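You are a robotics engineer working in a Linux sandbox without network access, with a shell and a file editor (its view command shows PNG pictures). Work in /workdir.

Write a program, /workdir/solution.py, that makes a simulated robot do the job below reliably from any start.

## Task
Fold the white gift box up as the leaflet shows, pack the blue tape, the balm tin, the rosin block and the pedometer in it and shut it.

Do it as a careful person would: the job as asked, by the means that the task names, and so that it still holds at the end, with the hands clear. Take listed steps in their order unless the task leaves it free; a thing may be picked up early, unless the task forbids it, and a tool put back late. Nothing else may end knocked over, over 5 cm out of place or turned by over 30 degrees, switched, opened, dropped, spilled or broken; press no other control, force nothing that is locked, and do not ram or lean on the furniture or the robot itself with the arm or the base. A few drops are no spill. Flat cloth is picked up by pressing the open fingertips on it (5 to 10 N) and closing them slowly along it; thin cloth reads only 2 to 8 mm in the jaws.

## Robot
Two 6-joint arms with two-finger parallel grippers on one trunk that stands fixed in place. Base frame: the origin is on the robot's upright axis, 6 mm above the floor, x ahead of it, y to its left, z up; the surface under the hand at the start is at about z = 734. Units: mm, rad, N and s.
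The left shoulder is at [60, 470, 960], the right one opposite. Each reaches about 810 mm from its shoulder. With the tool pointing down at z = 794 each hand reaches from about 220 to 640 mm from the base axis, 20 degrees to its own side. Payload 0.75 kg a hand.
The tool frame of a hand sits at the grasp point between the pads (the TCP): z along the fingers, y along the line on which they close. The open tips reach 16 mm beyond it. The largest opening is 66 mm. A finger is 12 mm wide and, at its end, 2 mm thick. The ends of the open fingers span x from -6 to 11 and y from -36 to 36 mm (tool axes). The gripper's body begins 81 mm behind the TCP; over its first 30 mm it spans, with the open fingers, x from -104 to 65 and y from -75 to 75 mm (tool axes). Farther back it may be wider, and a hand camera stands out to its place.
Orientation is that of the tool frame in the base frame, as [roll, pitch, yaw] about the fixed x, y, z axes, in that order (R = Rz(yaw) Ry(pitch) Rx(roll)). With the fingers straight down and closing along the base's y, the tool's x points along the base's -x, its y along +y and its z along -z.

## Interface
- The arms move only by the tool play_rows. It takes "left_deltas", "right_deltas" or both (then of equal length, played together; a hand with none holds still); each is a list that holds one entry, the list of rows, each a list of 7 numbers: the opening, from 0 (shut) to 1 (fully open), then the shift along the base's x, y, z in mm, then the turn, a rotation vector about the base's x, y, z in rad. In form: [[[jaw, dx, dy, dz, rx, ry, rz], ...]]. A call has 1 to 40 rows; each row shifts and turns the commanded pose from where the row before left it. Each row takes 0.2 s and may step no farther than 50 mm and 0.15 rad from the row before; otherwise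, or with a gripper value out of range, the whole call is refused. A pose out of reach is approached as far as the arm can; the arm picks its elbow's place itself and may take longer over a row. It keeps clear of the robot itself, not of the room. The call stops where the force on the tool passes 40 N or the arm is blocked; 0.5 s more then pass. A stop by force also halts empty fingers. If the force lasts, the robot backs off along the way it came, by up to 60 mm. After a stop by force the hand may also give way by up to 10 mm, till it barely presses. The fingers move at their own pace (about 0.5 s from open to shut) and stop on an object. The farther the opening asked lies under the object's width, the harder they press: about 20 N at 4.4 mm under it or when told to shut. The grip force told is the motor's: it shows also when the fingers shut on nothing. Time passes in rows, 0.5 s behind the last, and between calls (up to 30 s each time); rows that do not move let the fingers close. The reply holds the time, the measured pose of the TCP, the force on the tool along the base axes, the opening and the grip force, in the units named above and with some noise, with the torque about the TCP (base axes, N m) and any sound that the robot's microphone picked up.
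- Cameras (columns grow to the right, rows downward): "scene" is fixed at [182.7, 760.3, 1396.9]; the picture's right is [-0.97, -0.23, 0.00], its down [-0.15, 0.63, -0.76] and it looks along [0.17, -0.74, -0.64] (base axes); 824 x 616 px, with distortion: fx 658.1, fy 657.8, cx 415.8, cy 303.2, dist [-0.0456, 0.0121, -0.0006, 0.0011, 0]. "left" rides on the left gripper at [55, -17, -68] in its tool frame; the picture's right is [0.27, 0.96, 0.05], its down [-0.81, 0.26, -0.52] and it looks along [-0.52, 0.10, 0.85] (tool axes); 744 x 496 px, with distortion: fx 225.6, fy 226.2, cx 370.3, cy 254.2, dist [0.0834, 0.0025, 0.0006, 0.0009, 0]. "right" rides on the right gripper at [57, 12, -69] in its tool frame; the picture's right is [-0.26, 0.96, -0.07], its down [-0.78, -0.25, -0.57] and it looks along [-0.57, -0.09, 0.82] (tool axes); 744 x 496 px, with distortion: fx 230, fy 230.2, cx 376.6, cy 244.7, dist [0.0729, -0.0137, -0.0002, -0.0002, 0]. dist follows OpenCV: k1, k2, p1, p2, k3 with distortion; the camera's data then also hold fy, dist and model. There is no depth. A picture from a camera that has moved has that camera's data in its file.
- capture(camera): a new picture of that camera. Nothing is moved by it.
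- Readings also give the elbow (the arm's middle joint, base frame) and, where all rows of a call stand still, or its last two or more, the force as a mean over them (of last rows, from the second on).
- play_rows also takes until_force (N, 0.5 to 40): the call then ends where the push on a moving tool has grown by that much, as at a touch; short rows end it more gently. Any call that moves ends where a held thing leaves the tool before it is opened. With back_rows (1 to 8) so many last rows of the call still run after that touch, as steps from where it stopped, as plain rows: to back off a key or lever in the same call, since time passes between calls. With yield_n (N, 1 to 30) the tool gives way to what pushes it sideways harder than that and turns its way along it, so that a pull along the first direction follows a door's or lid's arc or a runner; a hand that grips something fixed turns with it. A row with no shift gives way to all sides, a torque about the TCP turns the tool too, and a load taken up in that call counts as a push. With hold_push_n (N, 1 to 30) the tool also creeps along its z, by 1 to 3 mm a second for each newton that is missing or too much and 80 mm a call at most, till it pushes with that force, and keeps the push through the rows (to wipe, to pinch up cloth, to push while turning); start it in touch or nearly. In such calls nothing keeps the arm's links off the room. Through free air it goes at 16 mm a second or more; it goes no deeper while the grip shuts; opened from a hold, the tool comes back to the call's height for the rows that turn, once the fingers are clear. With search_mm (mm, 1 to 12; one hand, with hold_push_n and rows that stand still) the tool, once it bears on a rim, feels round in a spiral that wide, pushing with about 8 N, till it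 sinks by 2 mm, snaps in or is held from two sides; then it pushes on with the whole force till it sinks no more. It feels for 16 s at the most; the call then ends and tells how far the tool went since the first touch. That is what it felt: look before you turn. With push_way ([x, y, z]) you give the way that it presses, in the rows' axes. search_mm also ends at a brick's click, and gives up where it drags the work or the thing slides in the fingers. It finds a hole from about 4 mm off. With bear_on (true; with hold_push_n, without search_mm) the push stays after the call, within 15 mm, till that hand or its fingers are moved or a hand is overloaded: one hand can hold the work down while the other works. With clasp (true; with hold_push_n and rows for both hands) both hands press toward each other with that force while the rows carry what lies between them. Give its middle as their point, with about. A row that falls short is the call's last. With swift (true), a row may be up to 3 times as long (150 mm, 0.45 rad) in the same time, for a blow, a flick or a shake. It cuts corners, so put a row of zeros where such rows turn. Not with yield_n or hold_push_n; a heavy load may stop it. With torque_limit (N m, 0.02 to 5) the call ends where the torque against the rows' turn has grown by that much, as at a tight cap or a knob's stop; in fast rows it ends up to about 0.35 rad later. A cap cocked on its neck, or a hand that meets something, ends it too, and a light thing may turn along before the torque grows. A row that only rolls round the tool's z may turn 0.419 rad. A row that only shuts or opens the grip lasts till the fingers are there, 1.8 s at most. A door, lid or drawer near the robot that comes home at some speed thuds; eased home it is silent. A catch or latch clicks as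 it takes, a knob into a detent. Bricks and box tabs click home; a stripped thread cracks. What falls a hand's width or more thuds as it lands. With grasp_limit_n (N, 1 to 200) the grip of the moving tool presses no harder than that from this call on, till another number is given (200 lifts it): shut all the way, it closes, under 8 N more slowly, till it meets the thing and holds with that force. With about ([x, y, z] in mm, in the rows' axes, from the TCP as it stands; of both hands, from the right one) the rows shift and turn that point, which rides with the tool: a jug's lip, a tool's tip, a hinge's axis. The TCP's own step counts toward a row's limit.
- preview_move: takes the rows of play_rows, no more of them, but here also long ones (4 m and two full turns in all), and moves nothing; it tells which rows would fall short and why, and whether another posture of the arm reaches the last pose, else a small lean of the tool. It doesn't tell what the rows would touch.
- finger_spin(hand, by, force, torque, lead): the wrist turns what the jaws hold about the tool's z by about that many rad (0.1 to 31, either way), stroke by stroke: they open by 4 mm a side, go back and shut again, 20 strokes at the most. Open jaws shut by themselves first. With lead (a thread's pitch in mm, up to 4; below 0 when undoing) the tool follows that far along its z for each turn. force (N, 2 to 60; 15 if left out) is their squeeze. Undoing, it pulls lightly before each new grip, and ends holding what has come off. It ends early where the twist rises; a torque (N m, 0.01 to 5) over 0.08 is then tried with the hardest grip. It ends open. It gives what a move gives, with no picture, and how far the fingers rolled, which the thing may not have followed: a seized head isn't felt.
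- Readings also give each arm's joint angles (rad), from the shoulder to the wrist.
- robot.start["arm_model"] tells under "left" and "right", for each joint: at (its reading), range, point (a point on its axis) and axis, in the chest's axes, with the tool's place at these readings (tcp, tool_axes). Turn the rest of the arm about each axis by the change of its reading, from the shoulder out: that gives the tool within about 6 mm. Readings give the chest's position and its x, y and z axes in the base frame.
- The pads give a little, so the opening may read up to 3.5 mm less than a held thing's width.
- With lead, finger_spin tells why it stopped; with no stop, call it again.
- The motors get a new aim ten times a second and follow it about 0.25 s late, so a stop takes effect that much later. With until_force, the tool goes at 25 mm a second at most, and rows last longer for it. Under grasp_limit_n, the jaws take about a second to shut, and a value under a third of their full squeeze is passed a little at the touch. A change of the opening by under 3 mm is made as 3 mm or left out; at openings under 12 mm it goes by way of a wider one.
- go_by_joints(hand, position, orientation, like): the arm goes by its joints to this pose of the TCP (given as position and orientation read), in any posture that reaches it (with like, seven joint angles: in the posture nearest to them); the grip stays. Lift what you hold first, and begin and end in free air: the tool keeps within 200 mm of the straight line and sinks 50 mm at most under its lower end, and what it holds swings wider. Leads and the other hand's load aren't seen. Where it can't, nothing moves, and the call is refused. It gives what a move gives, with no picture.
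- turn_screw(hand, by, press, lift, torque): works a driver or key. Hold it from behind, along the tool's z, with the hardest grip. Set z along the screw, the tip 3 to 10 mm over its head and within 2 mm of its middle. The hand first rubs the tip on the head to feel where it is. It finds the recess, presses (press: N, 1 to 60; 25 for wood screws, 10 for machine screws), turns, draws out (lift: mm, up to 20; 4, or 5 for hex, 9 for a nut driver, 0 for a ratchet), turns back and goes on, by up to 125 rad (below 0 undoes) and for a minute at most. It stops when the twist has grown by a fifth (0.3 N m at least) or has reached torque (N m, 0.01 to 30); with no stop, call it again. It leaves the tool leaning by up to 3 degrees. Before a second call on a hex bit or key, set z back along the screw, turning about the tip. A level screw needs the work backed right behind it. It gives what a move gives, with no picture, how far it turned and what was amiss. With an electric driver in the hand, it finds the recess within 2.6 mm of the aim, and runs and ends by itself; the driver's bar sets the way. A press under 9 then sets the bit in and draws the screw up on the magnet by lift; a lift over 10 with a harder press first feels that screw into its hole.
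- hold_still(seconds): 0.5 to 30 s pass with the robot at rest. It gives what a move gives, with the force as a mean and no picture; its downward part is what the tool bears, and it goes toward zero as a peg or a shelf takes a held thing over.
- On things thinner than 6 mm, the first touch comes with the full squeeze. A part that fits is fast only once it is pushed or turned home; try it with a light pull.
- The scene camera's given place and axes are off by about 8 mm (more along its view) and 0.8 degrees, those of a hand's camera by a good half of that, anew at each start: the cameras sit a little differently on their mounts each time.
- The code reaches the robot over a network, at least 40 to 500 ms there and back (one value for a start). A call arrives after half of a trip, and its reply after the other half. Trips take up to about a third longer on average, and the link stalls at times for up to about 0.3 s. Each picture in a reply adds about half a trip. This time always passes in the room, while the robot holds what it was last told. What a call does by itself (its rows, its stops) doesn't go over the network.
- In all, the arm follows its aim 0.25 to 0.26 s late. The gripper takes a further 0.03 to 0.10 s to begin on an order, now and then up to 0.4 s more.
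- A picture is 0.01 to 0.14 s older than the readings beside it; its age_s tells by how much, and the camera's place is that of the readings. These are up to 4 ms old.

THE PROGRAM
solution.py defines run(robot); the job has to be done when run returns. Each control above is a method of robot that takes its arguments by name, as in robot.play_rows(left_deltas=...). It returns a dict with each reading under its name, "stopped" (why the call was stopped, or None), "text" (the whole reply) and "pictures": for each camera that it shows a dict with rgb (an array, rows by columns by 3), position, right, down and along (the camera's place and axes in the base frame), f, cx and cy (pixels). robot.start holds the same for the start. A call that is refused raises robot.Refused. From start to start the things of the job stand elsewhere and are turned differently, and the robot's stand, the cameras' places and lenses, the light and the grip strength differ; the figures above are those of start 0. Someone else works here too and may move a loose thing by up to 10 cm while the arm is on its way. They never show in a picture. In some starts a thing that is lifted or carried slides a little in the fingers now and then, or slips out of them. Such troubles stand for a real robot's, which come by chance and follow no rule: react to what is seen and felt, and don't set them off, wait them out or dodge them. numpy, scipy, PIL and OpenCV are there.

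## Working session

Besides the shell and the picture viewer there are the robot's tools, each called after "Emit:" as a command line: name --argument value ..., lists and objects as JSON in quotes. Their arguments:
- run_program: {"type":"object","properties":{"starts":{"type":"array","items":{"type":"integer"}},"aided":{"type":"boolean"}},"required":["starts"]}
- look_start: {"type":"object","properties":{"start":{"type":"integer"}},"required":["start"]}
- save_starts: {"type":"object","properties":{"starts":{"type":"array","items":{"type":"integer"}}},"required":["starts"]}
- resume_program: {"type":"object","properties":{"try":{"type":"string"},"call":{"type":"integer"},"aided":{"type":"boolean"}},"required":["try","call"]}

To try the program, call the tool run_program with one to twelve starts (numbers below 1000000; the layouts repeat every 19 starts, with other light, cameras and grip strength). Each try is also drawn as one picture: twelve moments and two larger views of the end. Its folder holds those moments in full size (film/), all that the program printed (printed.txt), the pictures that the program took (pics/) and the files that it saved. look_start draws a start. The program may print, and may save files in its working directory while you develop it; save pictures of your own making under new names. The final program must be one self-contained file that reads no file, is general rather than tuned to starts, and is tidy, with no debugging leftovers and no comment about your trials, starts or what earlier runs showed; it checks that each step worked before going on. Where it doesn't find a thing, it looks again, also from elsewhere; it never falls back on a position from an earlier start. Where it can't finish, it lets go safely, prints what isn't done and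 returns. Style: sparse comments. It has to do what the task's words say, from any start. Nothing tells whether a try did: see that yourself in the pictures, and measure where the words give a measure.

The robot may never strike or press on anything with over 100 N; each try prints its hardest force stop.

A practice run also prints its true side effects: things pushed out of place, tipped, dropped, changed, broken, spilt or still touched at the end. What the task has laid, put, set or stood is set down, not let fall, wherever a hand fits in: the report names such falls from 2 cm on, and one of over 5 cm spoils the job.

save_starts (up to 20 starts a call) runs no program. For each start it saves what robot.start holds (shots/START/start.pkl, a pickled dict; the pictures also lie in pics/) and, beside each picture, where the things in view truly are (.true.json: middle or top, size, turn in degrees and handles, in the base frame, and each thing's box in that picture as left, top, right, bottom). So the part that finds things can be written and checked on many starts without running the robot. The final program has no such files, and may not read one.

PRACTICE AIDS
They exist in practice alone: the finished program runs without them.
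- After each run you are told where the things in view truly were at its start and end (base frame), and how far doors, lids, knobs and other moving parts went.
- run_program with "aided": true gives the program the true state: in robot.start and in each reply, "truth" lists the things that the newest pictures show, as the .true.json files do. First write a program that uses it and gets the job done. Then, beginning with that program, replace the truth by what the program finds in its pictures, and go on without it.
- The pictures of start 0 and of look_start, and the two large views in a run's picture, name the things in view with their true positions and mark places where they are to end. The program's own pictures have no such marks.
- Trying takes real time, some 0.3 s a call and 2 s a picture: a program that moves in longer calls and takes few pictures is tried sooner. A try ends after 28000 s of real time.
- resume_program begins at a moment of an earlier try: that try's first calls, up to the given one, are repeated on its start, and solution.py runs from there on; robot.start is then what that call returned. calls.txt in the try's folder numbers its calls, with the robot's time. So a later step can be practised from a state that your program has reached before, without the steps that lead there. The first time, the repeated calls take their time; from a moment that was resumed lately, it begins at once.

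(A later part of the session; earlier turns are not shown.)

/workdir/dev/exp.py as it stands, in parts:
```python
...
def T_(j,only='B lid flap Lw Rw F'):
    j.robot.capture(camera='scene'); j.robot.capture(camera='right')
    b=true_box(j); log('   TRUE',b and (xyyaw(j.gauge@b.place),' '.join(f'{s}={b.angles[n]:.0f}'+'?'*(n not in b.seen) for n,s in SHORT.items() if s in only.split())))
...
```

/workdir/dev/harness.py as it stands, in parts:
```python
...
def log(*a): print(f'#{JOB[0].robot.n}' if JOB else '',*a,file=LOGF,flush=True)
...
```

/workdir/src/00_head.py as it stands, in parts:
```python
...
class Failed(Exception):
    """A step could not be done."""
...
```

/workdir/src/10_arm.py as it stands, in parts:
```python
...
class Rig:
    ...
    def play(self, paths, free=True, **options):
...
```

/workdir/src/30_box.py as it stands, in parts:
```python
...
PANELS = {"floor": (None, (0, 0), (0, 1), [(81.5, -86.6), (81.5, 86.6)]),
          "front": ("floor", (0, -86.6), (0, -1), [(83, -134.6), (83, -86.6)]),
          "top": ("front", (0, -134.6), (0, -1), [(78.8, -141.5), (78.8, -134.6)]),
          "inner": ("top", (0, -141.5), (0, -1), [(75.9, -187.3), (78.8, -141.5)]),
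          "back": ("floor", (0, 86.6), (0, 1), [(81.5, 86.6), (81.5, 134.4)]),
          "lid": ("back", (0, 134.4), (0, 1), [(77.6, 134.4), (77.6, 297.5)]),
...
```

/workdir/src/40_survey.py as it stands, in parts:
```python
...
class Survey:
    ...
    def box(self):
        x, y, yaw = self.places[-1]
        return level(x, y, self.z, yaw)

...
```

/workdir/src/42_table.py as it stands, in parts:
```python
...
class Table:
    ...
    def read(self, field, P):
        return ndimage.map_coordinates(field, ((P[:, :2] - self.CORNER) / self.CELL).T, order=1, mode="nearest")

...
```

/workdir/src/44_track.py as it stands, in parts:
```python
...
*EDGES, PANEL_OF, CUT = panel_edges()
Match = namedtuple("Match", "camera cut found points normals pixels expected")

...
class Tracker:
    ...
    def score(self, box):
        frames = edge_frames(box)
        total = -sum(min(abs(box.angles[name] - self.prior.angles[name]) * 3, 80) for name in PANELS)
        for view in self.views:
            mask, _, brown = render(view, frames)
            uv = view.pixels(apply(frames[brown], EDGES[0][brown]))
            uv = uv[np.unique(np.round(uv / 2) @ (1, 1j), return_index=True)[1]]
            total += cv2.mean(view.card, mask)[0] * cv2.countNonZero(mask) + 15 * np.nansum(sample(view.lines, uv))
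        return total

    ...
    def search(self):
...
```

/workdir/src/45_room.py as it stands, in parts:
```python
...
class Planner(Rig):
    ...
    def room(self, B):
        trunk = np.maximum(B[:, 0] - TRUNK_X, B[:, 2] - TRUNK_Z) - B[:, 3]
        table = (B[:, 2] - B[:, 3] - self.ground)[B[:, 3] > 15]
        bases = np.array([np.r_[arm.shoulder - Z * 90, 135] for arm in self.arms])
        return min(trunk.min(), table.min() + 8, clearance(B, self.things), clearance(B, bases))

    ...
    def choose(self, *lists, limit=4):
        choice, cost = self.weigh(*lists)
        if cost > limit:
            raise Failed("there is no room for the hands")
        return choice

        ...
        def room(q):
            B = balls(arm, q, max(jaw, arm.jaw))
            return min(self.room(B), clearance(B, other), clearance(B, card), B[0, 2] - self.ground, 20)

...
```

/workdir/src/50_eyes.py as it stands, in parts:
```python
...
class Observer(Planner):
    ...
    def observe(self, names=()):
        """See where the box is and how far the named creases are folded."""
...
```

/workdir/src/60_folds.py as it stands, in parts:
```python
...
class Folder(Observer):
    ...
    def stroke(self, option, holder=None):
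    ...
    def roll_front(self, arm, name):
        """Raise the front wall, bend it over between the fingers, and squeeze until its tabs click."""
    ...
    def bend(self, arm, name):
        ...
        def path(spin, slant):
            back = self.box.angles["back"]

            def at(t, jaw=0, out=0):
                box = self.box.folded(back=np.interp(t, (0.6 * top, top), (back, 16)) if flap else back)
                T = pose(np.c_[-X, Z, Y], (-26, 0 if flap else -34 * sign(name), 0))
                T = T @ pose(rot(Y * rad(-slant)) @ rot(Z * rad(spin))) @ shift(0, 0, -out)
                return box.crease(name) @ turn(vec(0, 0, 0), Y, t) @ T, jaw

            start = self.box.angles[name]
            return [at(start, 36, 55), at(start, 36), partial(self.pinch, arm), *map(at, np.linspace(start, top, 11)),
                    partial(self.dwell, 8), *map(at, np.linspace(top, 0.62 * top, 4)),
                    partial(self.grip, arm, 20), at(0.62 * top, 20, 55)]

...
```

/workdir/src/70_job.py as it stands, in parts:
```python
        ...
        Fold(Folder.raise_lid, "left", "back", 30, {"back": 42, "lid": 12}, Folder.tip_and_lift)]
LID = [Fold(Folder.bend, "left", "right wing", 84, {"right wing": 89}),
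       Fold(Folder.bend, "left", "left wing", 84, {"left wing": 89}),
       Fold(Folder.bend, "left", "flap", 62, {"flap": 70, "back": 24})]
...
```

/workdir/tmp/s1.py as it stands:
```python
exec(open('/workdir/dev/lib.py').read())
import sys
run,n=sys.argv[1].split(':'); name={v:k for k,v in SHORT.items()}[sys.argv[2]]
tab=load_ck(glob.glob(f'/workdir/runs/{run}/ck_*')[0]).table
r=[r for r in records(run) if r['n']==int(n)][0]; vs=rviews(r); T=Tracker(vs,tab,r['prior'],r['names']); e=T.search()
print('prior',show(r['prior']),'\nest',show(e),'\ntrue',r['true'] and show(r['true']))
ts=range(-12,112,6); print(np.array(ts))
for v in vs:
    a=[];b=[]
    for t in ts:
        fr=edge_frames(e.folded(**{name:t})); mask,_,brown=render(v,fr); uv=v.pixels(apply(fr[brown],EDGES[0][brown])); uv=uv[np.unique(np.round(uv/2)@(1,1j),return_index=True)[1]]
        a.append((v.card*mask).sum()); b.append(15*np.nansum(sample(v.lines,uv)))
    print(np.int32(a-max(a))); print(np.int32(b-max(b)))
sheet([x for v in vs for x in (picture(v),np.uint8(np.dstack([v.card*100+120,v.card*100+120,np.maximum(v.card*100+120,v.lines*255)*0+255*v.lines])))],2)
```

View /workdir/tmp/a.png

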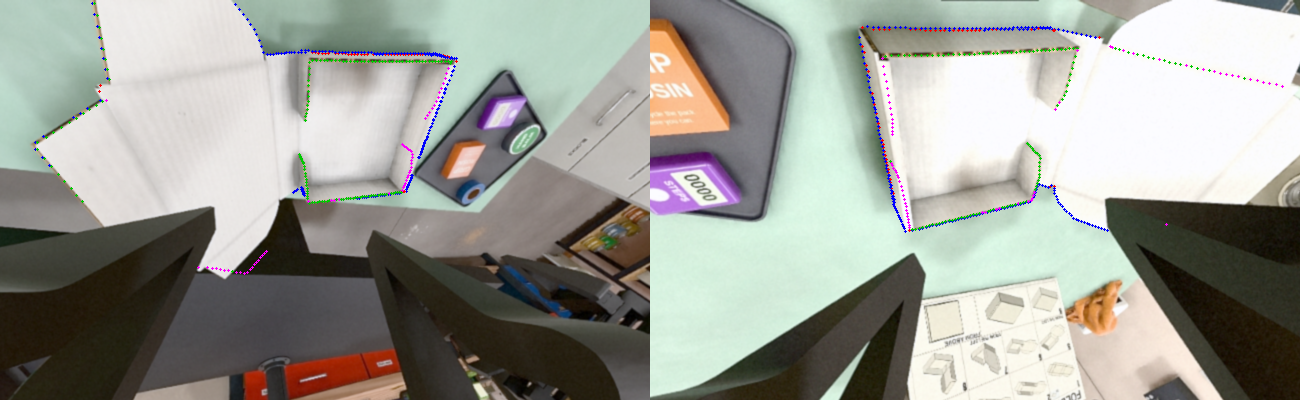

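```bash
cd /workdir && python3 tmp/s1.py 070_start34:624 Lw; python3 tmp/s1.py 070_start22:570 flap; grep -h ' see ' runs/07*/log.txt runs/068*/log.txt | grep -o '| err.*' | grep -o '\(Lw\|Rw\|flap\|lid\|B\)[+-][0-9]*' | awk '{match($0,/[+-]/); n=substr($0,1,RSTART-1); v=substr($0,RSTART)+0; if (v>6||v<-6) print n,v}' | sort | uniq -c | paste -s
```

```text
prior Ls=90 Rs=90 Lf=90 Rf=90 Lb=86 Rb=88 F=90 T=82 I=97 B=41 lid=10 
est Ls=90 Rs=90 Lf=90 Rf=90 Lb=86 Rb=88 F=90 T=82 I=97 B=41 lid=10 Lw=79 Rw=2 flap=2 
true Ls=90 Rs=90 Lf=90 Rf=90 Lb=86 Rb=88 F=90 T=79 I=100 B=41 lid=11
[-12  -6   0   6  12  18  24  30  36  42  48  54  60  66  72  78  84  90  96 102 108]
[0 0 0 0 0 0 0 0 0 0 0 0 0 0 0 0 0 0 0 0 0]
[-7 -7 -7 -7 -7 -7 -7 -7 -7 -7  0 -1 -2 -1  0  0 -1  0 -3 -5 -6]
[-42 -56 -72 -51 -57 -60 -63 -63 -58 -45 -33 -24  -9   0   0   0   0   0   0   0   0]
[-188 -188 -188 -188 -187 -188 -186 -180 -177 -188 -188 -188 -188 -188 -185    0 -165 -183 -187 -188 -188]
prior Ls=90 Rs=89 Lf=90 Rf=90 Lb=87 Rb=87 F=88 T=82 I=97 B=40 lid=10 Lw=89 Rw=88 flap=-6 
est Ls=90 Rs=89 Lf=90 Rf=90 Lb=87 Rb=87 F=88 T=82 I=97 B=40 lid=10 Lw=90 Rw=88 flap=97 
true Ls=90 Rs=89 Lf=90 Rf=90 Lb=87 Rb=88 F=90 T=80 I=99 B=40 lid=9 Lw=89 Rw=88 flap=-18
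[-12  -6   0   6  12  18  24  30  36  42  48  54  60  66  72  78  84  90  96 102 108]
[0 0 0 0 0 0 0 0 0 0 0 0 0 0 0 0 0 0 0 0 0]
[-27 -27 -27 -27 -27 -27 -27 -27 -27 -27 -27 -27 -27 -27 -26  -3  -4  -1   0  -8 -25]
[ -68  -81  -96 -104 -106 -112 -112 -110 -105  -99  -89  -78  -59   -3    0    0    0    0    0    0    0]
[-3 -3 -3 -3 -3 -3 -3  0 -2 -2 -2 -3 -3 -3 -3 -3 -3 -3 -3 -3 -3]
      2 Lw -17	      1 Lw 78	     10 Lw 80	      1 flap -10	      1 flap -15	      1 flap -17	      1 flap -7	      1 flap -9	      7 flap 114	      6 flap 13	      1 flap 14	      1 flap 18	      1 flap 28	      1 flap 32	      1 flap 33	      1 flap 35	      2 flap 36	      1 lid -7
```

View /workdir/tmp/a.png

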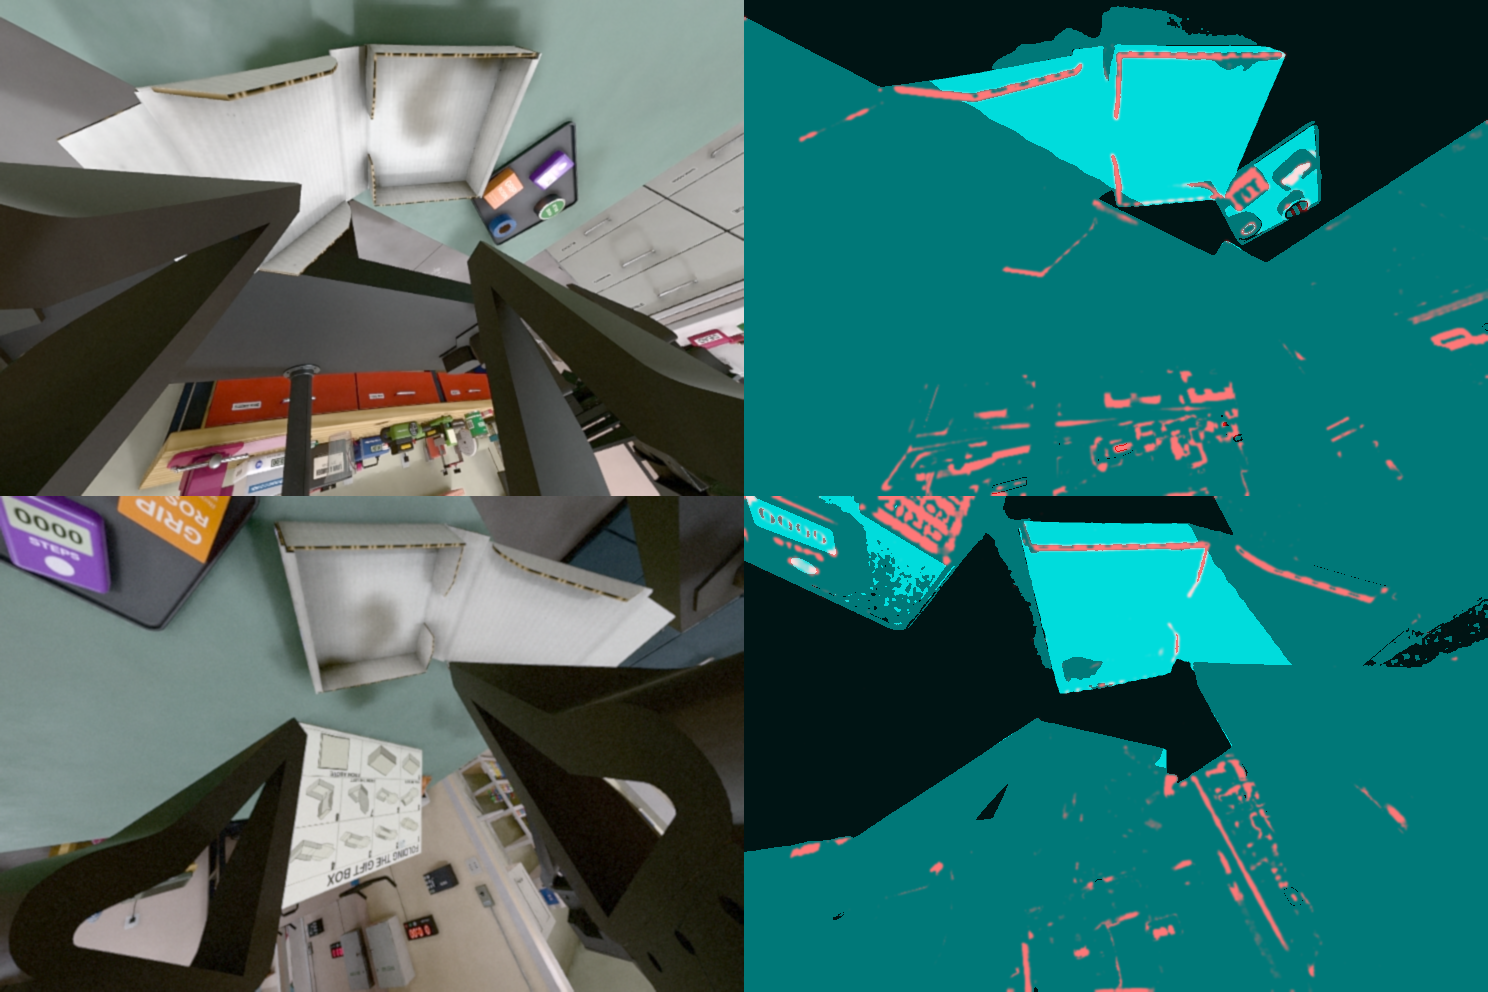

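```bash
cd /workdir && dev/p <<'E'
sub('src/44_track.py','total = -sum(min(abs(box.angles[name] - self.prior.angles[name]) * 3, 80) for name in PANELS)',
'total = -sum(min(abs(box.angles[name] - self.prior.angles[name]) / 27, 1) * PROOF[name] for name in PANELS)',
'Match = namedtuple','''# The score needed to believe an unexpected angle. Wings and flap are often seen against the cluttered room.
PROOF = {name: 400 if parent == "lid" else 80 for name, (parent, *_) in PANELS.items()}
Match = namedtuple''')
sub('src/70_job.py','{"right wing": 89}','{"right wing": 89, "flap": -15}','{"left wing": 89}','{"left wing": 89, "flap": -18}')
sub('src/60_folds.py','partial(self.dwell, 8), *map(at, np.linspace(top, 0.62 * top, 4)),','partial(self.pinch, arm), partial(self.dwell, 7), *map(at, np.linspace(top, 0.62 * top, 4)),')
E
grep -h ' see ' runs/07*/log.txt runs/068*/log.txt | grep 'Rw=[89]' | grep -v 'flap=[5-9]' | grep -o ' lid=.*|' | sed 's/lid=[0-9]* //' | sort | uniq -c | paste -s | cut -c1-1500
time python3 dev/trk.py see 4 070_start34 070_start22 068_start30
```

```text
      3  Lw=88 Rw=87 flap=29 |	      2  Lw=88 Rw=88 flap=-18 |	      1  Lw=88 Rw=88 flap=-20 |	      2  Lw=88 Rw=88 flap=-23 |	      3  Lw=88 Rw=88 flap=-24 |	      2  Lw=88 Rw=88 flap=35 |	      2  Lw=88 Rw=88 flap=37 |	      1  Lw=88 Rw=88 |	      1  Lw=88 Rw=89 flap=-20 |	      2  Lw=89 Rw=88 flap=-17 |	      9  Lw=89 Rw=88 flap=-18 |	      2  Lw=89 Rw=88 flap=-19 |	      2  Lw=89 Rw=88 flap=-20 |	      1  Lw=89 Rw=89 flap=-18 |	      1  Lw=89 Rw=89 flap=-19 |	      1  Lw=89 Rw=89 flap=-20 |	      1  Lw=90 Rw=88 flap=-18 |	      2  Lw=90 Rw=88 flap=-19 |	      1  Lw=90 Rw=88 |	      2  Lw=90 Rw=89 flap=-19 |	      1  Lw=90 Rw=89 |	      2  Rw=88 flap=-2 |	      9  Rw=88 flap=-4 |	      4  Rw=88 flap=-5 |	      1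  Rw=88 |	      3  Rw=89 flap=-17 |	      4  Rw=89 flap=-18 |	      1  Rw=89 flap=-19 |	      2  Rw=89 flap=-2 |	      3  Rw=89 flap=-3 |
34 200 [4.3 1.7 0.2]  416 3 464
34 224 [4.2 1.5 0.1]  443 2 487
34 248 [4.5 1.5 0.1]  408 3 452
34 274 [4.2 1.7 0.2]  486 119 545
34 298 [4.8 1.3 0.3]  562 232 601
34 318 [5.1 1.7 0.2]  554 246 603
34 341 [4.1 2.1 0.1]  578 240 620
34 405 [4.4 2.8 0.2]  490 255 525
34 454 [4.2 2.4 0.1]  494 265 553
070_start34 475 LOST (208, 167, 476)
34 480 [4.6 2.3 0.2] F50+12 606 266 672
34 509 [4.6 2.7 0.1]  595 197 630
34 525 [4.2 2.1 0.2]  669 197 714
34 530 [4.3 1.7 0.2]  680 199 730
34 550 [4.2 2.  0.1]  709 215 745
34 624 [4.2 1.2 0.3]  494 246 521
34 647 [ 4.1  1.4 -0. ] Lw1+79 510 273 546
34 671 [4.2 1.4 0.6] Lw1+80 496 272 544
34 692 [4.5 1.8 0.4] Lw1+80 507 268 542
34 717 [4.2 1.6 0.4] Lw1+80 504 342 550
34 724 [4.1 1.6 0.5] Lw1+80 482 338 541
34 747 [4.5 1.5 0.5] Lw1+80 501 335 550
34 768 [4.3 1.8 0.5] Lw1+80 503 339 546
34 791 [4.6 1.5 0.5] Lw1+80 489 337 543
34 811 [4.7 1.5 0.5] Lw1+80 500 339 559
34 825 [4.1 1.6 0.4] Lw1+80 561 334 611
22 90 [ 4.  -3.1  0.1]  322 4 352
22 570 [ 3.1 -0.3  0.4] flap-18+12 307 287 323
22 577 [ 2.9 -0.1  0.3] flap-18+114 324 284 348
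22 598 [ 2.8 -0.3  0.4] flap-18+114 336 279 368
22 623 [ 2.7 -0.2  0.3] flap-18+114 334 280 365
22 649 [2.7 0.1 0.4] flap-18+114 345 284 384
22 670 [ 2.7 -0.3  0.5] flap-18+114 347 287 400
22 685 [3.  1.3 0.3] flap-18+114 396 285 455
22 806 [3.3 1.2 0.3] flap-23+36 406 169 454
22 810 [3.4 1.4 0.1] flap-23+36 423 176 474
22 873 [3.7 1.5 0.1] flap-24+32 405 183 466
22 877 [3.8 1.4 0.1] flap-24+33 420 184 474
22 934 [ 3.4  1.5 -0.1] flap-24+35 429 177 489
30 548 [ 1.  -0.7  0.1] Lw1-17 589 209 635
104 mean [2.8 0.7 0.2 1.1] sd [1.3 1.2 0.2 0.4]
real	2m7.962s
user	2m8.188s
sys	0m0.299s
```

```bash
cd /workdir && sed -n '/^#45[2-9]/,/^#500/p' runs/070_start34/log.txt | cut -c1-190;  sed -n '/^#45[5-9]/,/^#475/p' runs/070_start36/log.txt | cut -c1-190
```

```text
#454 see (380,83,0) Ls=89 Rs=86 Lf=85 Rf=86 Lb=-23 Rb=-11 F=20 | err [4.2 2.4] 0.1  q 494 265 553
#454 ===== roll_front cost 1.15 | r j1 0.11 room 34 [-90,12] | l j4 0.41 room 73 [(0,60),0,(20,-50)] | apart 17
#456   glance (380,83,0) Ls=89 Rs=86 Lf=85 Rf=86 Lb=-23 Rb=-11 F=20 | err [4.1 2.6] 0.1  q 235 126 268
#457         l(3,55,14.1)e(0,-0,1)w0F(-0,-2,-2)6
#458         l(1,55,3.3)e(-2,-0,0)w0F(1,3,-19)25
#459         l(0,55,3.2)e(-2,0,-0)w0F(2,2,-19)21
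#460   glance (380,84,0) Ls=89 Rs=86 Lf=85 Rf=86 Lb=-23 Rb=-11 F=20 | err [3.6 4. ] 0.1  q 121 53 123
#461         l(1,53,3.2)e(-2,0,-0)w0F(2,2,-19)22 r(-1,-196,29.0)e(-1,0,0)w0F(1,0,-1)10
#462         l(1,55,3.3)e(-2,2,0)w0F(1,-2,-21)24 r(-1,-98,87.4)e(-1,-22,80)w0F(6,428,-255)15
#463         l(1,56,3.3)e(-2,3,-0)w0F(1,-4,-22)5 r(2,-64,54.0)e(2,12,47)w42F(-6,-52,-2)15
#463    [ stopped in row 23 (right hand): the force on the tool passed its limit at 40 N (the readings are from after the stop); the commanded pose is now the m ]
#464         l(1,56,3.5)e(-0,0,0)w0F(-0,-2,-1)4 r(-1,-191,16.6)e(-1,6,-64)w0F(-101,-164,127)15
#465         l(1,56,3.5)e(-0,0,0)w0F(-0,-2,-1)4 r(1,-199,77.9)e(1,-2,-3)w0F(-4,-7,3)9
#465 >> !#465 a move was cut short (stopped in row 23 (right hand): the force on the tool!
#465 trial > fold > stroke > perform > work > move > play > send
#466         l(1,56,3.8)e(0,-0,0)w0F(0,1,0)6 r(1,-199,77.9)e(1,-2,-3)w0F(-4,-6,3)10
#467         l(-1,57,69.7)e(-2,1,-4)w0F(-0,1,4)9 r(1,-199,77.9)e(1,-2,-3)w0F(-4,-6,3)9
#469         r(-1,-200,71.2)e(-2,-2,-7)w0F(-3,-9,6)6
#470         r(-3,-202,68.5)e(-3,-2,-8)w0F(-4,-10,8)5
#475 see (381,87,2) Ls=87 Rs=86 Lf=86 Rf=87 Lb=-23 Rb=-11 F=50 T=35 | LOST q 208 167 476
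#480 see (381,87,1) Ls=87 Rs=86 Lf=86 Rf=87 Lb=-23 Rb=-11 F=50 T=35 | err [4.5 2.4] 0.2 F+12 T-33 q 606 266 672
#480 ===== roll_front cost 0.83 | r j1 0.09 room 81 [-90,12] | l j4 0.41 room 73 [(0,60),0,(20,-50)] | apart 17
#482   glance (381,87,2) Ls=87 Rs=86 Lf=86 Rf=87 Lb=-23 Rb=-11 F=50 T=2 | err [4.6 2.5] 0.3 F+12 q 310 135 342
#483         l(2,55,12.5)e(-0,0,-1)w0F(-1,2,2)6
#484         l(1,55,3.4)e(-2,-0,0)w0F(1,2,-19)23
#485         l(-1,56,3.3)e(-3,1,0)w0F(2,-1,-21)23
#486   glance (380,88,2) Ls=87 Rs=86 Lf=86 Rf=87 Lb=-23 Rb=-11 F=50 T=35 | err [ 3.8 -1.6] 0.5 F+12 T-33 q 81 51 186
#487         l(1,59,3.3)e(-3,1,0)w0F(2,-1,-21)23 r(-2,-154,96.1)e(-2,-1,-2)w0F(2,5,-1)4
#488         l(1,59,3.3)e(-3,1,0)w0F(2,-1,-21)22 r(1,-155,96.3)e(1,-2,-1)w0F(3,5,-1)13
#489         l(1,59,3.3)e(-4,1,0)w0F(2,-1,-21)23 r(-1,-155,95.6)e(-1,-1,-2)w0F(1,2,0)3
#490         l(1,59,3.2)e(-4,1,-0)w0F(2,-1,-21)23 r(-0,-153,97.4)e(-0,0,-0)w0F(2,2,0)12
#491         l(1,59,3.1)e(-4,1,-0)w0F(2,-2,-21)20 r(-1,-59,59.6)e(-1,17,52)w51F(-34,-97,-5)24
#492         l(1,59,3.1)e(-4,1,-0)w0F(2,-2,-21)22 r(-1,-69,14.3)e(-1,7,7)w29F(2,-0,-5)27
#493         l(1,60,2.8)e(-4,2,-0)w0F(1,-4,-22)22 r(0,-72,14.2)e(0,4,7)w19F(2,2,-6)12
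#494         l(-2,57,3.2)e(-7,-1,-0)w0F(3,0,-21)20 r(-5,-82,14.3)e(-5,1,7)w9F(6,-6,-8)33
#495         l(-3,56,3.1)e(-8,-2,-0)w0F(4,1,-20)20 r(-6,-82,13.6)e(-6,1,7)w8F(6,-6,-8)35
#496         l(-3,56,3.0)e(-8,-2,-0)w0F(4,2,-20)21 r(-7,-84,13.3)e(-7,-1,6)w9F(7,-7,-7)19
#497         l(-3,56,3.1)e(-8,-2,-0)w0F(4,3,-20)23 r(-7,-84,12.7)e(-7,-1,6)w9F(7,-6,-7)34
#498         l(-4,55,3.2)e(-8,-3,-0)w0F(4,4,-19)21 r(-8,-84,12.6)e(-8,-1,6)w9F(8,-7,-7)18
#498    [ heard: click, click ]
#499         l(-3,57,2.9)e(-7,-1,-0)w0F(3,2,-20)24 r(-4,-82,12.1)e(-4,1,5)w8F(6,1,-6)16
#500         l(-3,57,3.0)e(-7,-1,-0)w0F(3,1,-20)25 r(-1,-81,12.3)e(-1,2,4)w30F(3,-1,-3)21
```

```bash
cd /workdir && dev/p <<'E'
sub('src/70_job.py','{"right wing": 89, "flap": -15}','{"right wing": 89}')
E
cat dev/exp.py dev/build.py; grep -n '!\|=====' runs/070_start36/log.txt | cut -c1-150 | sed -n '/roll/,/bend/p'
```

```text
def spy_on(j,only='B lid flap Lw Rw F'):
    play=j.play
    def p(*a,**k):
        play(*a,**k); T_(j,only)
    j.play=p
def T_(j,only='B lid flap Lw Rw F'):
    j.robot.capture(camera='scene'); j.robot.capture(camera='right')
    b=true_box(j); log('   TRUE',b and (xyyaw(j.gauge@b.place),' '.join(f'{s}={b.angles[n]:.0f}'+'?'*(n not in b.seen) for n,s in SHORT.items() if s in only.split())))
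def e1(j):
    j.observe(('back','lid')); spy_on(j)
    j.close_lid(*j.choose(*j.closings())); del j.play
    raise Failed('end')
def e2(j):
    j.observe(('back','lid')); spy_on(j)
    j.close_lid(*j.choose(*j.closings())); del j.play
    j.box = j.box.folded(back=88, lid=91, flap=90)
    j.observe(('back','lid')); j.dwell(30); T_(j); j.dwell(30); T_(j)
    raise Failed('end')
def e3(j):
    @wrap(Job,'close_lid')
    def _(old,j,*a):
        spy_on(j)
        try: old(j,*a)
        finally: del j.play
        j.dwell(30); T_(j); j.dwell(30); T_(j)
import sys, glob, base64, zlib, os
a=sys.argv[1:]
src=''.join(open(f).read() for f in sorted(glob.glob('/workdir/src/*.py')))
if a[:1]!=['final']:
    o=dict(x.split('=') for x in a); st='None'
    if 'from' in o:
        run,n=o['from'].split(':'); st=repr(base64.b64encode(open(f'/workdir/runs/{run}/ck_{n}.pkl','rb').read())); print('resume',f'runs/{run}','call',n)
    src+=f'\nSTATE={st}\nOPT={o!r}\n'+open('/workdir/dev/harness.py').read()
    if 'exp' in o: src+=open('/workdir/dev/exp.py').read()
compile(src,'solution.py','exec')
open('/workdir/solution.py','w').write(src)
196:#368 ===== roll_front cost 0.66 | r j1 0.11 room 38 [-90,12] | l j4 0.37 room 73 [(0,60),0,(20,-50)] | apart 22
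221:#395 ===== pinches cost 0.06 | r j1 0.28 room 90 [0,-20]
232:#414 ===== fold_ear cost 0.45 | l j4 0.12 room 30 [90,25,0] | r j1 0.14 room 70 [(0,-20),90,(20,50)] | apart 17
245:#435 ===== fold_ear cost 0.53 | l j4 0.17 room 75 [90,17,0] | r j1 0.23 room 71 [(0,-40),-135,(20,-50)] | apart 9
264:#460 ===== raise_lid cost 2.36 | r j4 0.30 room 43 [-20,-90,-25] | l j2 0.28 room 54 [35,90,0] | apart 47
278:#473 >> !#473 a move was cut short (stopped in row 7 (right hand): the force on the tool !
287:#485 ===== raise_lid cost 2.50 | r j4 0.30 room 35 [-20,-90,-25] | l j2 0.28 room 54 [35,90,0] | apart 24
311:#513 ===== pinches cost 0.00 | r j1 0.18 room 115 [0,0]
322:#533 ===== bend cost 0.04 | l j4 0.26 room 90 [180,28] | r j1 0.18 room 70 [(0,-30),-90,(20,-50)] | apart 75
```

```bash
cd /workdir && sed -n '258,310p' runs/070_start36/log.txt | cut -c1-170; grep -h 'raise_lid cost' runs/07*/log.txt runs/068*/log.txt | cut -c1-130
```

```text
#449         l(37,47,7.7)e(1,-0,1)w36F(0,-2,-2)16 r(4,-43,1.5)e(-0,-3,-1)w0F(-1,1,-19)26
#451         l(25,114,72.3)e(1,1,0)w36F(-1,-2,-0)9 r(4,-43,1.5)e(-0,-3,-1)w0F(-1,1,-19)26
#453         r(5,-42,60.7)e(0,-1,-1)w0F(0,1,1)7
#460 see (387,34,5) Ls=90 Rs=90 Lf=90 Rf=90 Lb=87 Rb=90 F=90 T=80 I=99 | err [3.7 0.5] 0.4  q 521 221 548
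#460 >> [401,34,11 c2.3]
#460 1s
#460 ===== raise_lid cost 2.36 | r j4 0.30 room 43 [-20,-90,-25] | l j2 0.28 room 54 [35,90,0] | apart 47
#462         l(-0,357,69.2)e(-0,0,-2)w0F(-2,5,5)6
#463   glance (387,34,5) Ls=90 Rs=90 Lf=90 Rf=90 Lb=87 Rb=89 F=90 T=80 I=99 | err [ 3.5 -0.5] 0.2  q 25 32 25
#464         l(-0,358,69.2)e(-0,0,-2)w0F(-2,5,5)7 r(-83,-21,21.1)e(-1,-1,-1)w30F(1,-1,0)5
#465         l(-0,358,69.2)e(-0,0,-2)w0F(-2,5,5)7 r(-80,-20,23.1)e(1,0,1)w30F(-0,3,-2)14
#466         l(-0,358,69.2)e(-0,0,-2)w0F(-2,5,5)6 r(-82,-21,20.7)e(-1,-1,-1)w30F(-1,1,1)5
#467         l(-0,358,69.2)e(-0,0,-2)w0F(-1,4,5)6 r(-81,-20,22.0)e(0,0,0)w30F(-0,-0,0)13
#468         l(-0,358,69.2)e(-0,0,-2)w0F(-1,4,5)6 r(-81,-20,14.9)e(0,0,1)w30F(0,-0,-1)11
#469         l(-0,358,69.2)e(-0,0,-2)w0F(-1,4,5)7 r(-81,-19,14.8)e(1,1,1)w2F(-0,-1,-0)13
#470         l(-0,358,69.2)e(-0,0,-2)w0F(-1,4,5)7 r(-81,-32,39.8)e(1,-0,-0)w2F(-1,-1,0)7
#471         l(1,314,9.9)e(1,-1,-2)w0F(-3,7,7)12 r(-81,-32,39.6)e(0,-0,-0)w2F(-1,-1,0)6
#472         l(1,315,9.3)e(1,1,-2)w0F(-1,3,4)2 r(-83,-23,14.7)e(-1,-3,1)w2F(4,-15,-6)7
#472    [ stopped in row 7 (right hand): the force on the tool passed its limit at 40 N (the readings are from after the stop); the commanded pose is now the me ]
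#473         l(2,315,9.4)e(0,-0,0)w0F(-0,0,0)1 r(-83,-21,65.3)e(-1,-1,-4)w30F(-2,-4,5)8
#473 >> !#473 a move was cut short (stopped in row 7 (right hand): the force on the tool !
#473 trial > fold > tip_and_lift > perform > work > move > play > send
#474         l(3,315,10.0)e(1,-1,1)w0F(-3,3,2)10 r(-83,-21,65.3)e(-1,-1,-4)w30F(-2,-4,5)8
#475         l(3,315,73.6)e(0,0,0)w0F(-2,1,1)9 r(-83,-21,65.3)e(-1,-1,-4)w30F(-2,-4,5)8
#477         r(-84,-22,62.1)e(-1,-1,-3)w42F(-1,-5,4)4
#478         r(-85,-23,70.5)e(-1,-1,-3)w42F(-1,-1,3)16
#485 see (388,9,5) Ls=91 Rs=90 Lf=90 Rf=90 Lb=86 Rb=90 F=90 T=80 I=99 | err [4.3 0.4] 0.4  q 529 227 555
#485 >> [403,9,11 c2.4]
#485 1s
#485 ===== raise_lid cost 2.50 | r j4 0.30 room 35 [-20,-90,-25] | l j2 0.28 room 54 [35,90,0] | apart 24
#487         l(-0,357,71.0)e(-0,0,-1)w0F(0,-0,1)7
#488   glance (388,8,5) Ls=91 Rs=90 Lf=90 Rf=90 Lb=86 Rb=89 F=90 T=80 I=99 | err [ 3.8 -0.3] 0.2  q 25 33 25
#489         l(-0,357,71.0)e(-0,0,-1)w0F(0,-0,1)7 r(-82,-19,22.6)e(-0,1,1)w30F(1,-2,-0)6
#490         l(-0,357,71.0)e(-0,0,-1)w0F(0,-0,1)7 r(-83,-20,13.2)e(-1,-0,-1)w30F(1,-3,1)6
#491         l(-0,357,71.0)e(-0,0,-1)w0F(0,-0,1)5 r(-82,-20,13.3)e(-1,0,-1)w2F(1,-2,1)3
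#492         l(-0,357,71.0)e(-0,0,-1)w0F(0,-0,1)5 r(-81,-35,41.0)e(0,-1,-3)w2F(-0,-2,2)6
#493         l(1,315,11.7)e(1,1,0)w0F(1,-2,-2)12 r(-81,-35,41.0)e(0,-1,-3)w2F(1,-1,2)5
#494         l(1,316,11.1)e(1,1,-0)w0F(1,-2,-2)12 r(-83,-24,12.5)e(-2,-4,-1)w2F(1,4,-9)23
#495         l(1,316,11.1)e(1,1,-0)w0F(1,-2,-2)12 r(-83,-24,12.5)e(-2,-4,-1)w2F(0,5,-9)21
#496         l(1,316,12.4)e(1,1,1)w0F(2,-5,-5)13 r(-83,-24,12.5)e(-1,-4,-1)w2F(0,6,-9)20
#497         l(1,316,11.0)e(1,2,-0)w0F(0,-2,-1)9 r(-83,-24,12.5)e(-1,-4,-1)w2F(0,5,-9)21
#498         l(-0,316,11.7)e(-0,1,0)w0F(2,-4,-4)15 r(-83,-24,12.5)e(-1,-4,-1)w2F(1,6,-9)22
#499         l(-0,156,216.8)e(-0,178,25)w0F(18,-180,-103)12 r(-83,-23,12.7)e(-1,-3,-1)w2F(0,5,-9)17
#500         l(-1,-23,192.6)e(-1,-1,1)w0F(-1,0,-0)19 r(-83,-23,12.7)e(-1,-3,-1)w2F(0,5,-9)16
#502         l(-1,225,179.0)e(-1,-58,-74)w0F(-66,195,165)7 r(-83,-23,12.7)e(-1,-3,-1)w2F(1,5,-9)15
#503         l(0,283,254.9)e(0,0,2)w0F(-0,-2,-2)9 r(-83,-23,12.7)e(-1,-3,-1)w2F(1,5,-9)16
#505         r(-80,-19,15.5)e(2,1,2)w2F(0,1,-1)7
#506         r(-79,-17,17.9)e(2,3,3)w30F(0,-0,-2)17
#507         r(-82,-20,68.7)e(-0,0,-0)w30F(-0,0,0)9
#513 see (389,11,5) Ls=91 Rs=90 Lf=90 Rf=90 Lb=85 Rb=90 F=90 T=80 I=99 B=42 lid=17 | err [ 4.3 -1.6] 0.7  q 370 238 436
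#513 ######## fold_lid
#513 >> [390,45,20 c0.3]
#513 0s
#476 ===== raise_lid cost 2.23 | r j4 0.32 room 43 [-20,-90,-25] | l j2 0.37 room 54 [35,90,0] | apart 47
#544 ===== raise_lid cost 2.25 | r j4 0.36 room 43 [-20,-90,-25] | l j2 0.48 room 48 [35,90,15] | apart 48
#470 ===== raise_lid cost 2.09 | r j1 0.41 room 43 [-20,-90,-25] | l j2 0.29 room 54 [35,90,0] | apart 47
#443 ===== raise_lid cost 2.39 | r j4 0.34 room 43 [-20,-90,-25] | l j2 0.44 room 54 [35,90,0] | apart 47
#481 ===== raise_lid cost 2.11 | r j4 0.40 room 43 [-20,-90,-25] | l j2 0.29 room 54 [35,90,0] | apart 47
#593 ===== raise_lid cost 2.18 | r j1 0.42 room 43 [-20,-90,-25] | l j2 0.33 room 48 [35,90,15] | apart 48
#475 ===== raise_lid cost 2.09 | r j4 0.41 room 43 [-20,-90,-25] | l j2 0.23 room 54 [35,90,0] | apart 47
#471 ===== raise_lid cost 2.16 | r j4 0.42 room 43 [-20,-90,-25] | l j2 0.33 room 54 [35,90,0] | apart 47
#436 ===== raise_lid cost 2.22 | r j4 0.37 room 43 [-20,-90,-25] | l j2 0.39 room 54 [35,90,0] | apart 47
#447 ===== raise_lid cost 2.21 | r j4 0.39 room 43 [-20,-90,-25] | l j2 0.38 room 54 [35,90,0] | apart 47
#577 ===== raise_lid cost 2.18 | r j1 0.40 room 43 [-20,-90,-25] | l j2 0.31 room 54 [35,90,0] | apart 47
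#460 ===== raise_lid cost 2.36 | r j4 0.30 room 43 [-20,-90,-25] | l j2 0.28 room 54 [35,90,0] | apart 47
#485 ===== raise_lid cost 2.50 | r j4 0.30 room 35 [-20,-90,-25] | l j2 0.28 room 54 [35,90,0] | apart 24
#485 ===== raise_lid cost 2.17 | r j4 0.37 room 43 [-20,-90,-25] | l j2 0.35 room 54 [35,90,0] | apart 47
#476 ===== raise_lid cost 2.13 | r j4 0.39 room 43 [-20,-90,-25] | l j2 0.28 room 54 [35,90,0] | apart 47
#524 ===== raise_lid cost 2.38 | r j4 0.32 room 43 [-20,-90,-25] | l j2 0.34 room 54 [35,90,0] | apart 47
#482 ===== raise_lid cost 2.33 | r j4 0.33 room 43 [-20,-90,-25] | l j2 0.26 room 54 [35,90,0] | apart 47
#604 ===== raise_lid cost 2.02 | r j1 0.40 room 43 [-20,-90,-25] | l j2 0.24 room 54 [35,90,0] | apart 47
#463 ===== raise_lid cost 2.27 | r j4 0.39 room 43 [-20,-90,-25] | l j2 0.39 room 54 [35,90,0] | apart 47
#449 ===== raise_lid cost 2.14 | r j1 0.41 room 43 [-20,-90,-25] | l j2 0.30 room 54 [35,90,0] | apart 47
#489 ===== raise_lid cost 2.15 | r j1 0.42 room 43 [-20,-90,-25] | l j2 0.29 room 54 [35,90,0] | apart 47
#427 ===== raise_lid cost 2.26 | r j4 0.39 room 43 [-20,-90,-25] | l j2 0.33 room 54 [35,90,0] | apart 47
#502 ===== raise_lid cost 2.25 | r j4 0.35 room 43 [-20,-90,-25] | l j2 0.37 room 54 [35,90,0] | apart 47
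```

```bash
cd /workdir && cat >> dev/exp.py <<'E'
def e4(j):
    j.observe(('front',)); play=j.play
    def p(paths,*a,**k):
        path=paths.get(j.right,[])
        if len(path)<45: return play(paths,*a,**k)
        n=len(path)-40; play({j.right:path[:n]},*a,**k)
        for i in range(n,len(path),3): play({j.right:path[i:i+3]},*a,**k); T_(j,'F T I Lf Rf Ls Rs')
    j.play=p
    j.stroke(*j.choose(*j.roll_front(j.right,'inner')))
    raise Failed('end')
E
ls runs/070_start34/ck_4*; python3 dev/build.py from=070_start34:$(ls runs/070_start34/ck_44* | sed 's/.*ck_//;s/.pkl//') exp=e4
```

```text
runs/070_start34/ck_421.pkl
runs/070_start34/ck_448.pkl
runs/070_start34/ck_471.pkl
resume runs/070_start34 call 448
```

Emit:
resume_program --try "runs/070_start34" --call 448 --aided true

```text
start 34: the program ran to its end; ended at 1287 s after 67 calls; force stops 0; side effects: gift tray was pushed out of place; picture: runs/071_start34/film.png
truly, at the start (base frame, mm): white gift box middle [439.0, 281.0, 740.0], turned -27.0 degrees; blue tape middle [409.0, -143.0, 753.0], turned 143.0 degrees; white gift box inside top [440.0, 283.0, 742.0], turned -27.0 degrees; balm tin middle [515.0, -146.0, 753.0], turned 24.0 degrees; rosin block middle [456.0, -60.0, 753.0], turned 109.0 degrees; pedometer middle [532.0, -62.0, 752.0], turned 20.0 degrees; white gift box left front ear middle [294.0, 229.0, 740.0], turned to -0.0 degrees (shut 90.0, open 0.0); white gift box front wall middle [389.0, 182.0, 740.0], turned to -0.0 degrees (shut 90.0, open 0.0); white gift box wall top middle [377.0, 158.0, 740.0], turned to -0.0 degrees (shut 90.0, open 0.0); white gift box inner wall middle [365.0, 134.0, 740.0], turned to 0.0 degrees (shut 90.0, open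 0.0); white gift box left side middle [345.0, 329.0, 740.0], turned to 0.0 degrees (shut 90.0, open 0.0); white gift box right front ear middle [483.0, 133.0, 740.0], turned to -0.0 degrees (shut 90.0, open 0.0); white gift box right side middle [534.0, 234.0, 740.0], turned to 0.0 degrees (shut 90.0, open 0.0); white gift box left back ear middle [395.0, 427.0, 740.0], turned to 0.0 degrees (shut 90.0, open 0.0); white gift box back wall middle [489.0, 380.0, 740.0], turned to -0.0 degrees (shut 90.0, open 0.0); white gift box right back ear middle [583.0, 332.0, 740.0], turned to 0.0 degrees (shut 90.0, open 0.0)
truly, at the end (base frame, mm): white gift box middle [379.0, 89.0, 740.0], turned 0.0 degrees; blue tape middle [372.0, -288.0, 753.0], turned 143.0 degrees; white gift box inside top [379.0, 90.0, 742.0], turned 0.0 degrees; balm tin middle [479.0, -289.0, 753.0], turned 24.0 degrees; rosin block middle [419.0, -204.0, 753.0], turned 110.0 degrees; pedometer middle [494.0, -205.0, 752.0], turned 21.0 degrees; white gift box wall top middle [380.0, 5.0, 789.0], turned to 80.4 degrees (shut 90.0, open 0.0); white gift box inner wall middle [380.0, 9.0, 766.0], turned to 98.7 degrees (shut 90.0, open 0.0); white gift box front wall middle [380.0, 2.0, 764.0], turned to 89.5 degrees (shut 90.0, open 0.0); white gift box right front ear middle [432.0, 6.0, 764.0], turned to 89.6 degrees (shut 90.0, open 0.0); white gift box left front ear middle [328.0, 5.0, 764.0], turned to 89.6 degrees (shut 90.0, open 0.0); white gift box back wall middle [378.0, 199.0, 740.0], turned to 0.0 degrees (shut 90.0, open 0.0); white gift box right side middle [461.0, 89.0, 764.0], turned to 90.1 degrees (shut 90.0, open 0.0); white gift box right back ear middle [465.0, 199.0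, 764.0], turned to -11.1 degrees (shut 90.0, open 0.0); white gift box left side middle [298.0, 88.0, 764.0], turned to 90.0 degrees (shut 90.0, open 0.0); white gift box left back ear middle [286.0, 196.0, 764.0], turned to -23.3 degrees (shut 90.0, open 0.0)
truly, parts that move: white gift box left front ear turns from 90 (shut) to 0 (open) degrees: -0 at the start, -45.8 to 146.3 on the way, 89.6 at the end; white gift box front wall turns from 90 (shut) to 0 (open) degrees: -0 at the start, -0 to 90.6 on the way, 89.5 at the end; white gift box wall top turns from 90 (shut) to 0 (open) degrees: -0 at the start, -0.1 to 97.9 on the way, 80.4 at the end; white gift box inner wall turns from 90 (shut) to 0 (open) degrees: 0 at the start, 0 to 110.4 on the way, 98.7 at the end; white gift box left side turns from 90 (shut) to 0 (open) degrees: 0 at the start, 0 to 150.9 on the way, 90 at the end; white gift box right front ear turns from 90 (shut) to 0 (open) degrees: -0 at the start, -25.3 to 148.4 on the way, 89.6 at the end; white gift box right side turns from 90 (shut) to 0 (open) degrees: 0 at the start, 0 to 145.2 on the way, 90.1 at the end; white gift box left back ear turns from 90 (shut) to 0 (open) degrees: 0 at the start, -45.7 to 0.6 on the way, -23.3 at the end
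roll FAIL #515 e4:2133 Failed('end')
```

```bash
cd /workdir && sed -n '/^#461/,$p' runs/071_start34/log.txt | sed 's/ l([^ ]* / /' | cut -c1-120 | paste - - | tr -s ' '; ls runs/071_start34/pics | grep png | paste -s
```

```text
#461 r(-1,-142,67.8)e(-1,2,2)w0F(-3,-1,0)9	#462 r(-1,-132,74.5)e(-1,3,1)w0F(-1,-0,1)7
#464 TRUE ('380,86,1', 'Ls=88 Rs=86 Lf=86 Rf=86 F=54 T=7 I=6')	#465 r(-1,-123,79.1)e(-1,2,1)w0F(-3,-5,2)15
#467 TRUE ('380,86,1', 'Ls=88 Rs=86 Lf=87 Rf=86 F=61 T=7 I=6')	#468 r(-1,-112,84.2)e(-1,3,1)w0F(-3,-4,2)15
#470 TRUE ('380,86,1', 'Ls=88 Rs=86 Lf=88 Rf=87 F=69 T=7 I=6')	#471 r(-1,-101,87.0)e(-1,2,2)w0F(-0,1,0)16
#473 TRUE ('380,86,1', 'Ls=88 Rs=86 Lf=88 Rf=88 F=76 T=7 I=6')	#474 r(-0,-89,88.7)e(-0,3,1)w0F(-2,-4,2)14
#476 TRUE ('380,86,1', 'Ls=88 Rs=86 Lf=89 Rf=89 F=84 T=7 I=6')	#477 r(1,-82,81.4)e(1,1,-0)w13F(-2,-2,2)16
#479 TRUE ('380,86,1', 'Ls=88 Rs=86 Lf=90 Rf=90 F=90 T=10 I=8')	#480 r(1,-75,74.9)e(1,2,3)w30F(-2,-4,-2)17
#482 TRUE ('380,86,1', 'Ls=88 Rs=86 Lf=90 Rf=90 F=91 T=22 I=13')	#483 r(1,-70,64.6)e(1,3,3)w40F(-0,-2,-3)15
#485 TRUE ('380,86,1', 'Ls=88 Rs=86 Lf=90 Rf=91 F=91 T=38 I=13')	#486 r(1,-69,54.3)e(1,2,2)w48F(2,2,-6)15
#488 TRUE ('380,86,1', 'Ls=88 Rs=86 Lf=90 Rf=93 F=90 T=54 I=13')	#489 r(0,-68,42.4)e(0,2,0)w52F(1,-1,-3)10
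#491 TRUE ('380,85,1', 'Ls=88 Rs=87 Lf=90 Rf=94 F=90 T=73 I=13')	#492 r(0,-71,32.4)e(0,2,0)w50F(-1,1,-5)17
#494 TRUE ('380,86,1', 'Ls=90 Rs=90 Lf=90 Rf=92 F=89 T=97 I=13')	#495 r(-0,-69,22.9)e(-0,5,1)w41F(0,1,-5)20
#497 TRUE ('380,86,1', 'Ls=90 Rs=90 Lf=90 Rf=91 F=90 T=98 I=32')	#498 r(2,-70,16.6)e(2,5,6)w32F(-0,1,-5)29
#500 TRUE ('380,86,1', 'Ls=90 Rs=90 Lf=90 Rf=91 F=90 T=98 I=48')	#501 r(3,-71,14.0)e(3,5,7)w32F(1,2,-6)30
#503 TRUE ('380,86,1', 'Ls=90 Rs=90 Lf=90 Rf=90 F=90 T=98 I=50')	#504 r(5,-75,13.9)e(5,1,7)w18F(-1,5,-6)16
#505 r(-0,-85,14.2)e(-0,-1,7)w9F(2,-4,-8)34	#506 r(-2,-85,13.6)e(-2,-2,7)w8F(2,-3,-8)33
#507 r(-3,-86,13.0)e(-3,-3,6)w9F(4,-5,-6)19	#507 [ heard: click, click ]
#508 r(-3,-86,12.5)e(-3,-3,6)w8F(4,-2,-8)31	#509 r(-4,-86,12.1)e(-4,-3,5)w9F(5,-5,-6)21
#510 r(-1,-84,11.8)e(-1,-1,5)w8F(3,3,-6)15	#511 r(0,-82,12.1)e(0,1,4)w30F(1,1,-4)18
#512 r(0,-83,76.4)e(0,0,-1)w30F(-0,1,-0)8	#514 l(3,54,64.4)e(-1,1,1)w0F(1,-1,-2)10
#515 >> FAIL #515 e4:2133 Failed('end')	
507_left.png	508_right.png	510_right.png	514_right.png	518_scene.png	519_right.png	521_scene.png	522_right.png	524_scene.png	525_right.png	527_scene.png	528_right.png	530_scene.png	531_right.png	533_scene.png	534_right.png	536_scene.png	537_right.png	539_scene.png	540_right.png	542_scene.png	543_right.png	545_scene.png	546_right.png	548_scene.png	549_right.png	551_scene.png	552_right.png	554_scene.png	555_right.png	557_scene.png	558_right.png
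```

```bash
cd /workdir && cat > tmp/s14.py <<'E'
import glob,re,sys
for f in sorted(sum([glob.glob(f'/workdir/runs/{p}*/log.txt') for p in sys.argv[1:]],[])):
    t=open(f).read()
    for m in re.finditer(r'===== roll_front(.*?)\n(.*?) see ',t,re.S):
        o=[]
        for l in m[2].splitlines():
            r=re.search(r'r\((.*?)\)e\((.*?)\)w(\d+)F\(.*?\)(\d+)',l)
            if r and int(r[3])>3 and float(r[1].split(',')[2])<30: o.append(f"{float(r[1].split(',')[2]):.0f}/{r[4]}")
            if 'click' in l: o.append('C'*l.count('click'))
            if 'stopped in' in l and '[' in l: o.append('STOP')
        print(f[14:25],re.search(r'\[(.*?)\]',m[1])[1],' '.join(o))
E
python3 tmp/s14.py 068 070
```

```text
068_start20 -90,12 12/20 12/14 12/29 11/29 11/12 10/26 10/12 10/13 9/15
068_start24 -90,12 15/23 15/14 16/31 16/26 15/17 CC 15/24 14/17 14/11 14/18
068_start25 -90,0 17/3 STOP 13/22 12/18 13/20 13/28 12/14 CC 12/29 12/14 11/15 10/19
068_start27 -90,12 12/12 12/11 12/38 11/33 11/18 10/31 10/19 CC 10/18 10/7
068_start29 -90,12 14/19 14/31 14/37 14/32 13/19 CC 13/27 12/20 12/15 11/10
068_start30 -90,12 16/27 16/22 17/36 17/29 16/20 CC 16/30 15/17 15/14 14/14
068_start31 -90,0 15/19 15/32 17/33 17/30 16/18 CC 16/30 15/15 15/13 15/10
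068_start32 -90,0 STOP
068_start32 -90,0 STOP
068_start32 -90,12 8/24 7/25
068_start32 -90,12 7/26 6/21
068_start33 -90,12 14/25 14/18 16/34 16/30 15/17 CC 14/29 14/18 14/16 13/20
068_start35 -90,12 13/23 13/25 13/26 13/30 12/13 12/26 11/15 CC 11/14 10/5
068_start37 -90,12 16/29 16/14 16/28 16/28 15/19 15/28 14/20 CC 14/16 14/22
070_start19 -90,12 14/29 14/38 14/36 14/29 13/18 13/28 12/22 CC 12/17 11/23
070_start21 -90,12 13/9 STOP 12/9 12/15 14/31 14/26 12/19 CC 12/28 12/17 12/16 12/9
070_start22 -90,12 11/29 11/15 12/30 12/25 11/24 CC 10/32 11/21 10/20 10/4
070_start23 -90,0 14/12 STOP 12/25 12/14 13/9 12/27 12/19 CC 11/28 11/20 11/17 7/7
070_start24 -90,0 16/4 STOP 14/32 14/35 15/29 14/28 14/22 CC 13/26 13/21 13/11 13/17
070_start25 -90,0 12/5 STOP 10/26 10/13 12/25 11/28 10/20 CC 10/27 10/18 10/16 10/13
070_start26 -90,12 14/33 14/16 16/24 15/31 14/19 CC 14/31 14/19 13/15 12/16
070_start28 -90,12 13/11 STOP 12/25 12/19 12/34 11/30 11/20 10/28 10/20 CC 10/16 10/6
070_start32 -90,12 14/28 14/30 14/27 14/31 13/16 13/29 12/17 CC 12/15 11/15
070_start33 -90,0 11/19 STOP 8/22 8/23 9/36 8/31 7/22 7/28 7/22 CC 7/20 7/19
070_start34 -90,12 STOP
070_start34 -90,12 14/27 14/12 14/33 14/35 13/19 13/34 13/18 CC 12/16 12/21
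070_start36 -90,12 14/22 14/23 14/33 14/29 13/15 13/26 12/17 CC 12/14 9/7
```

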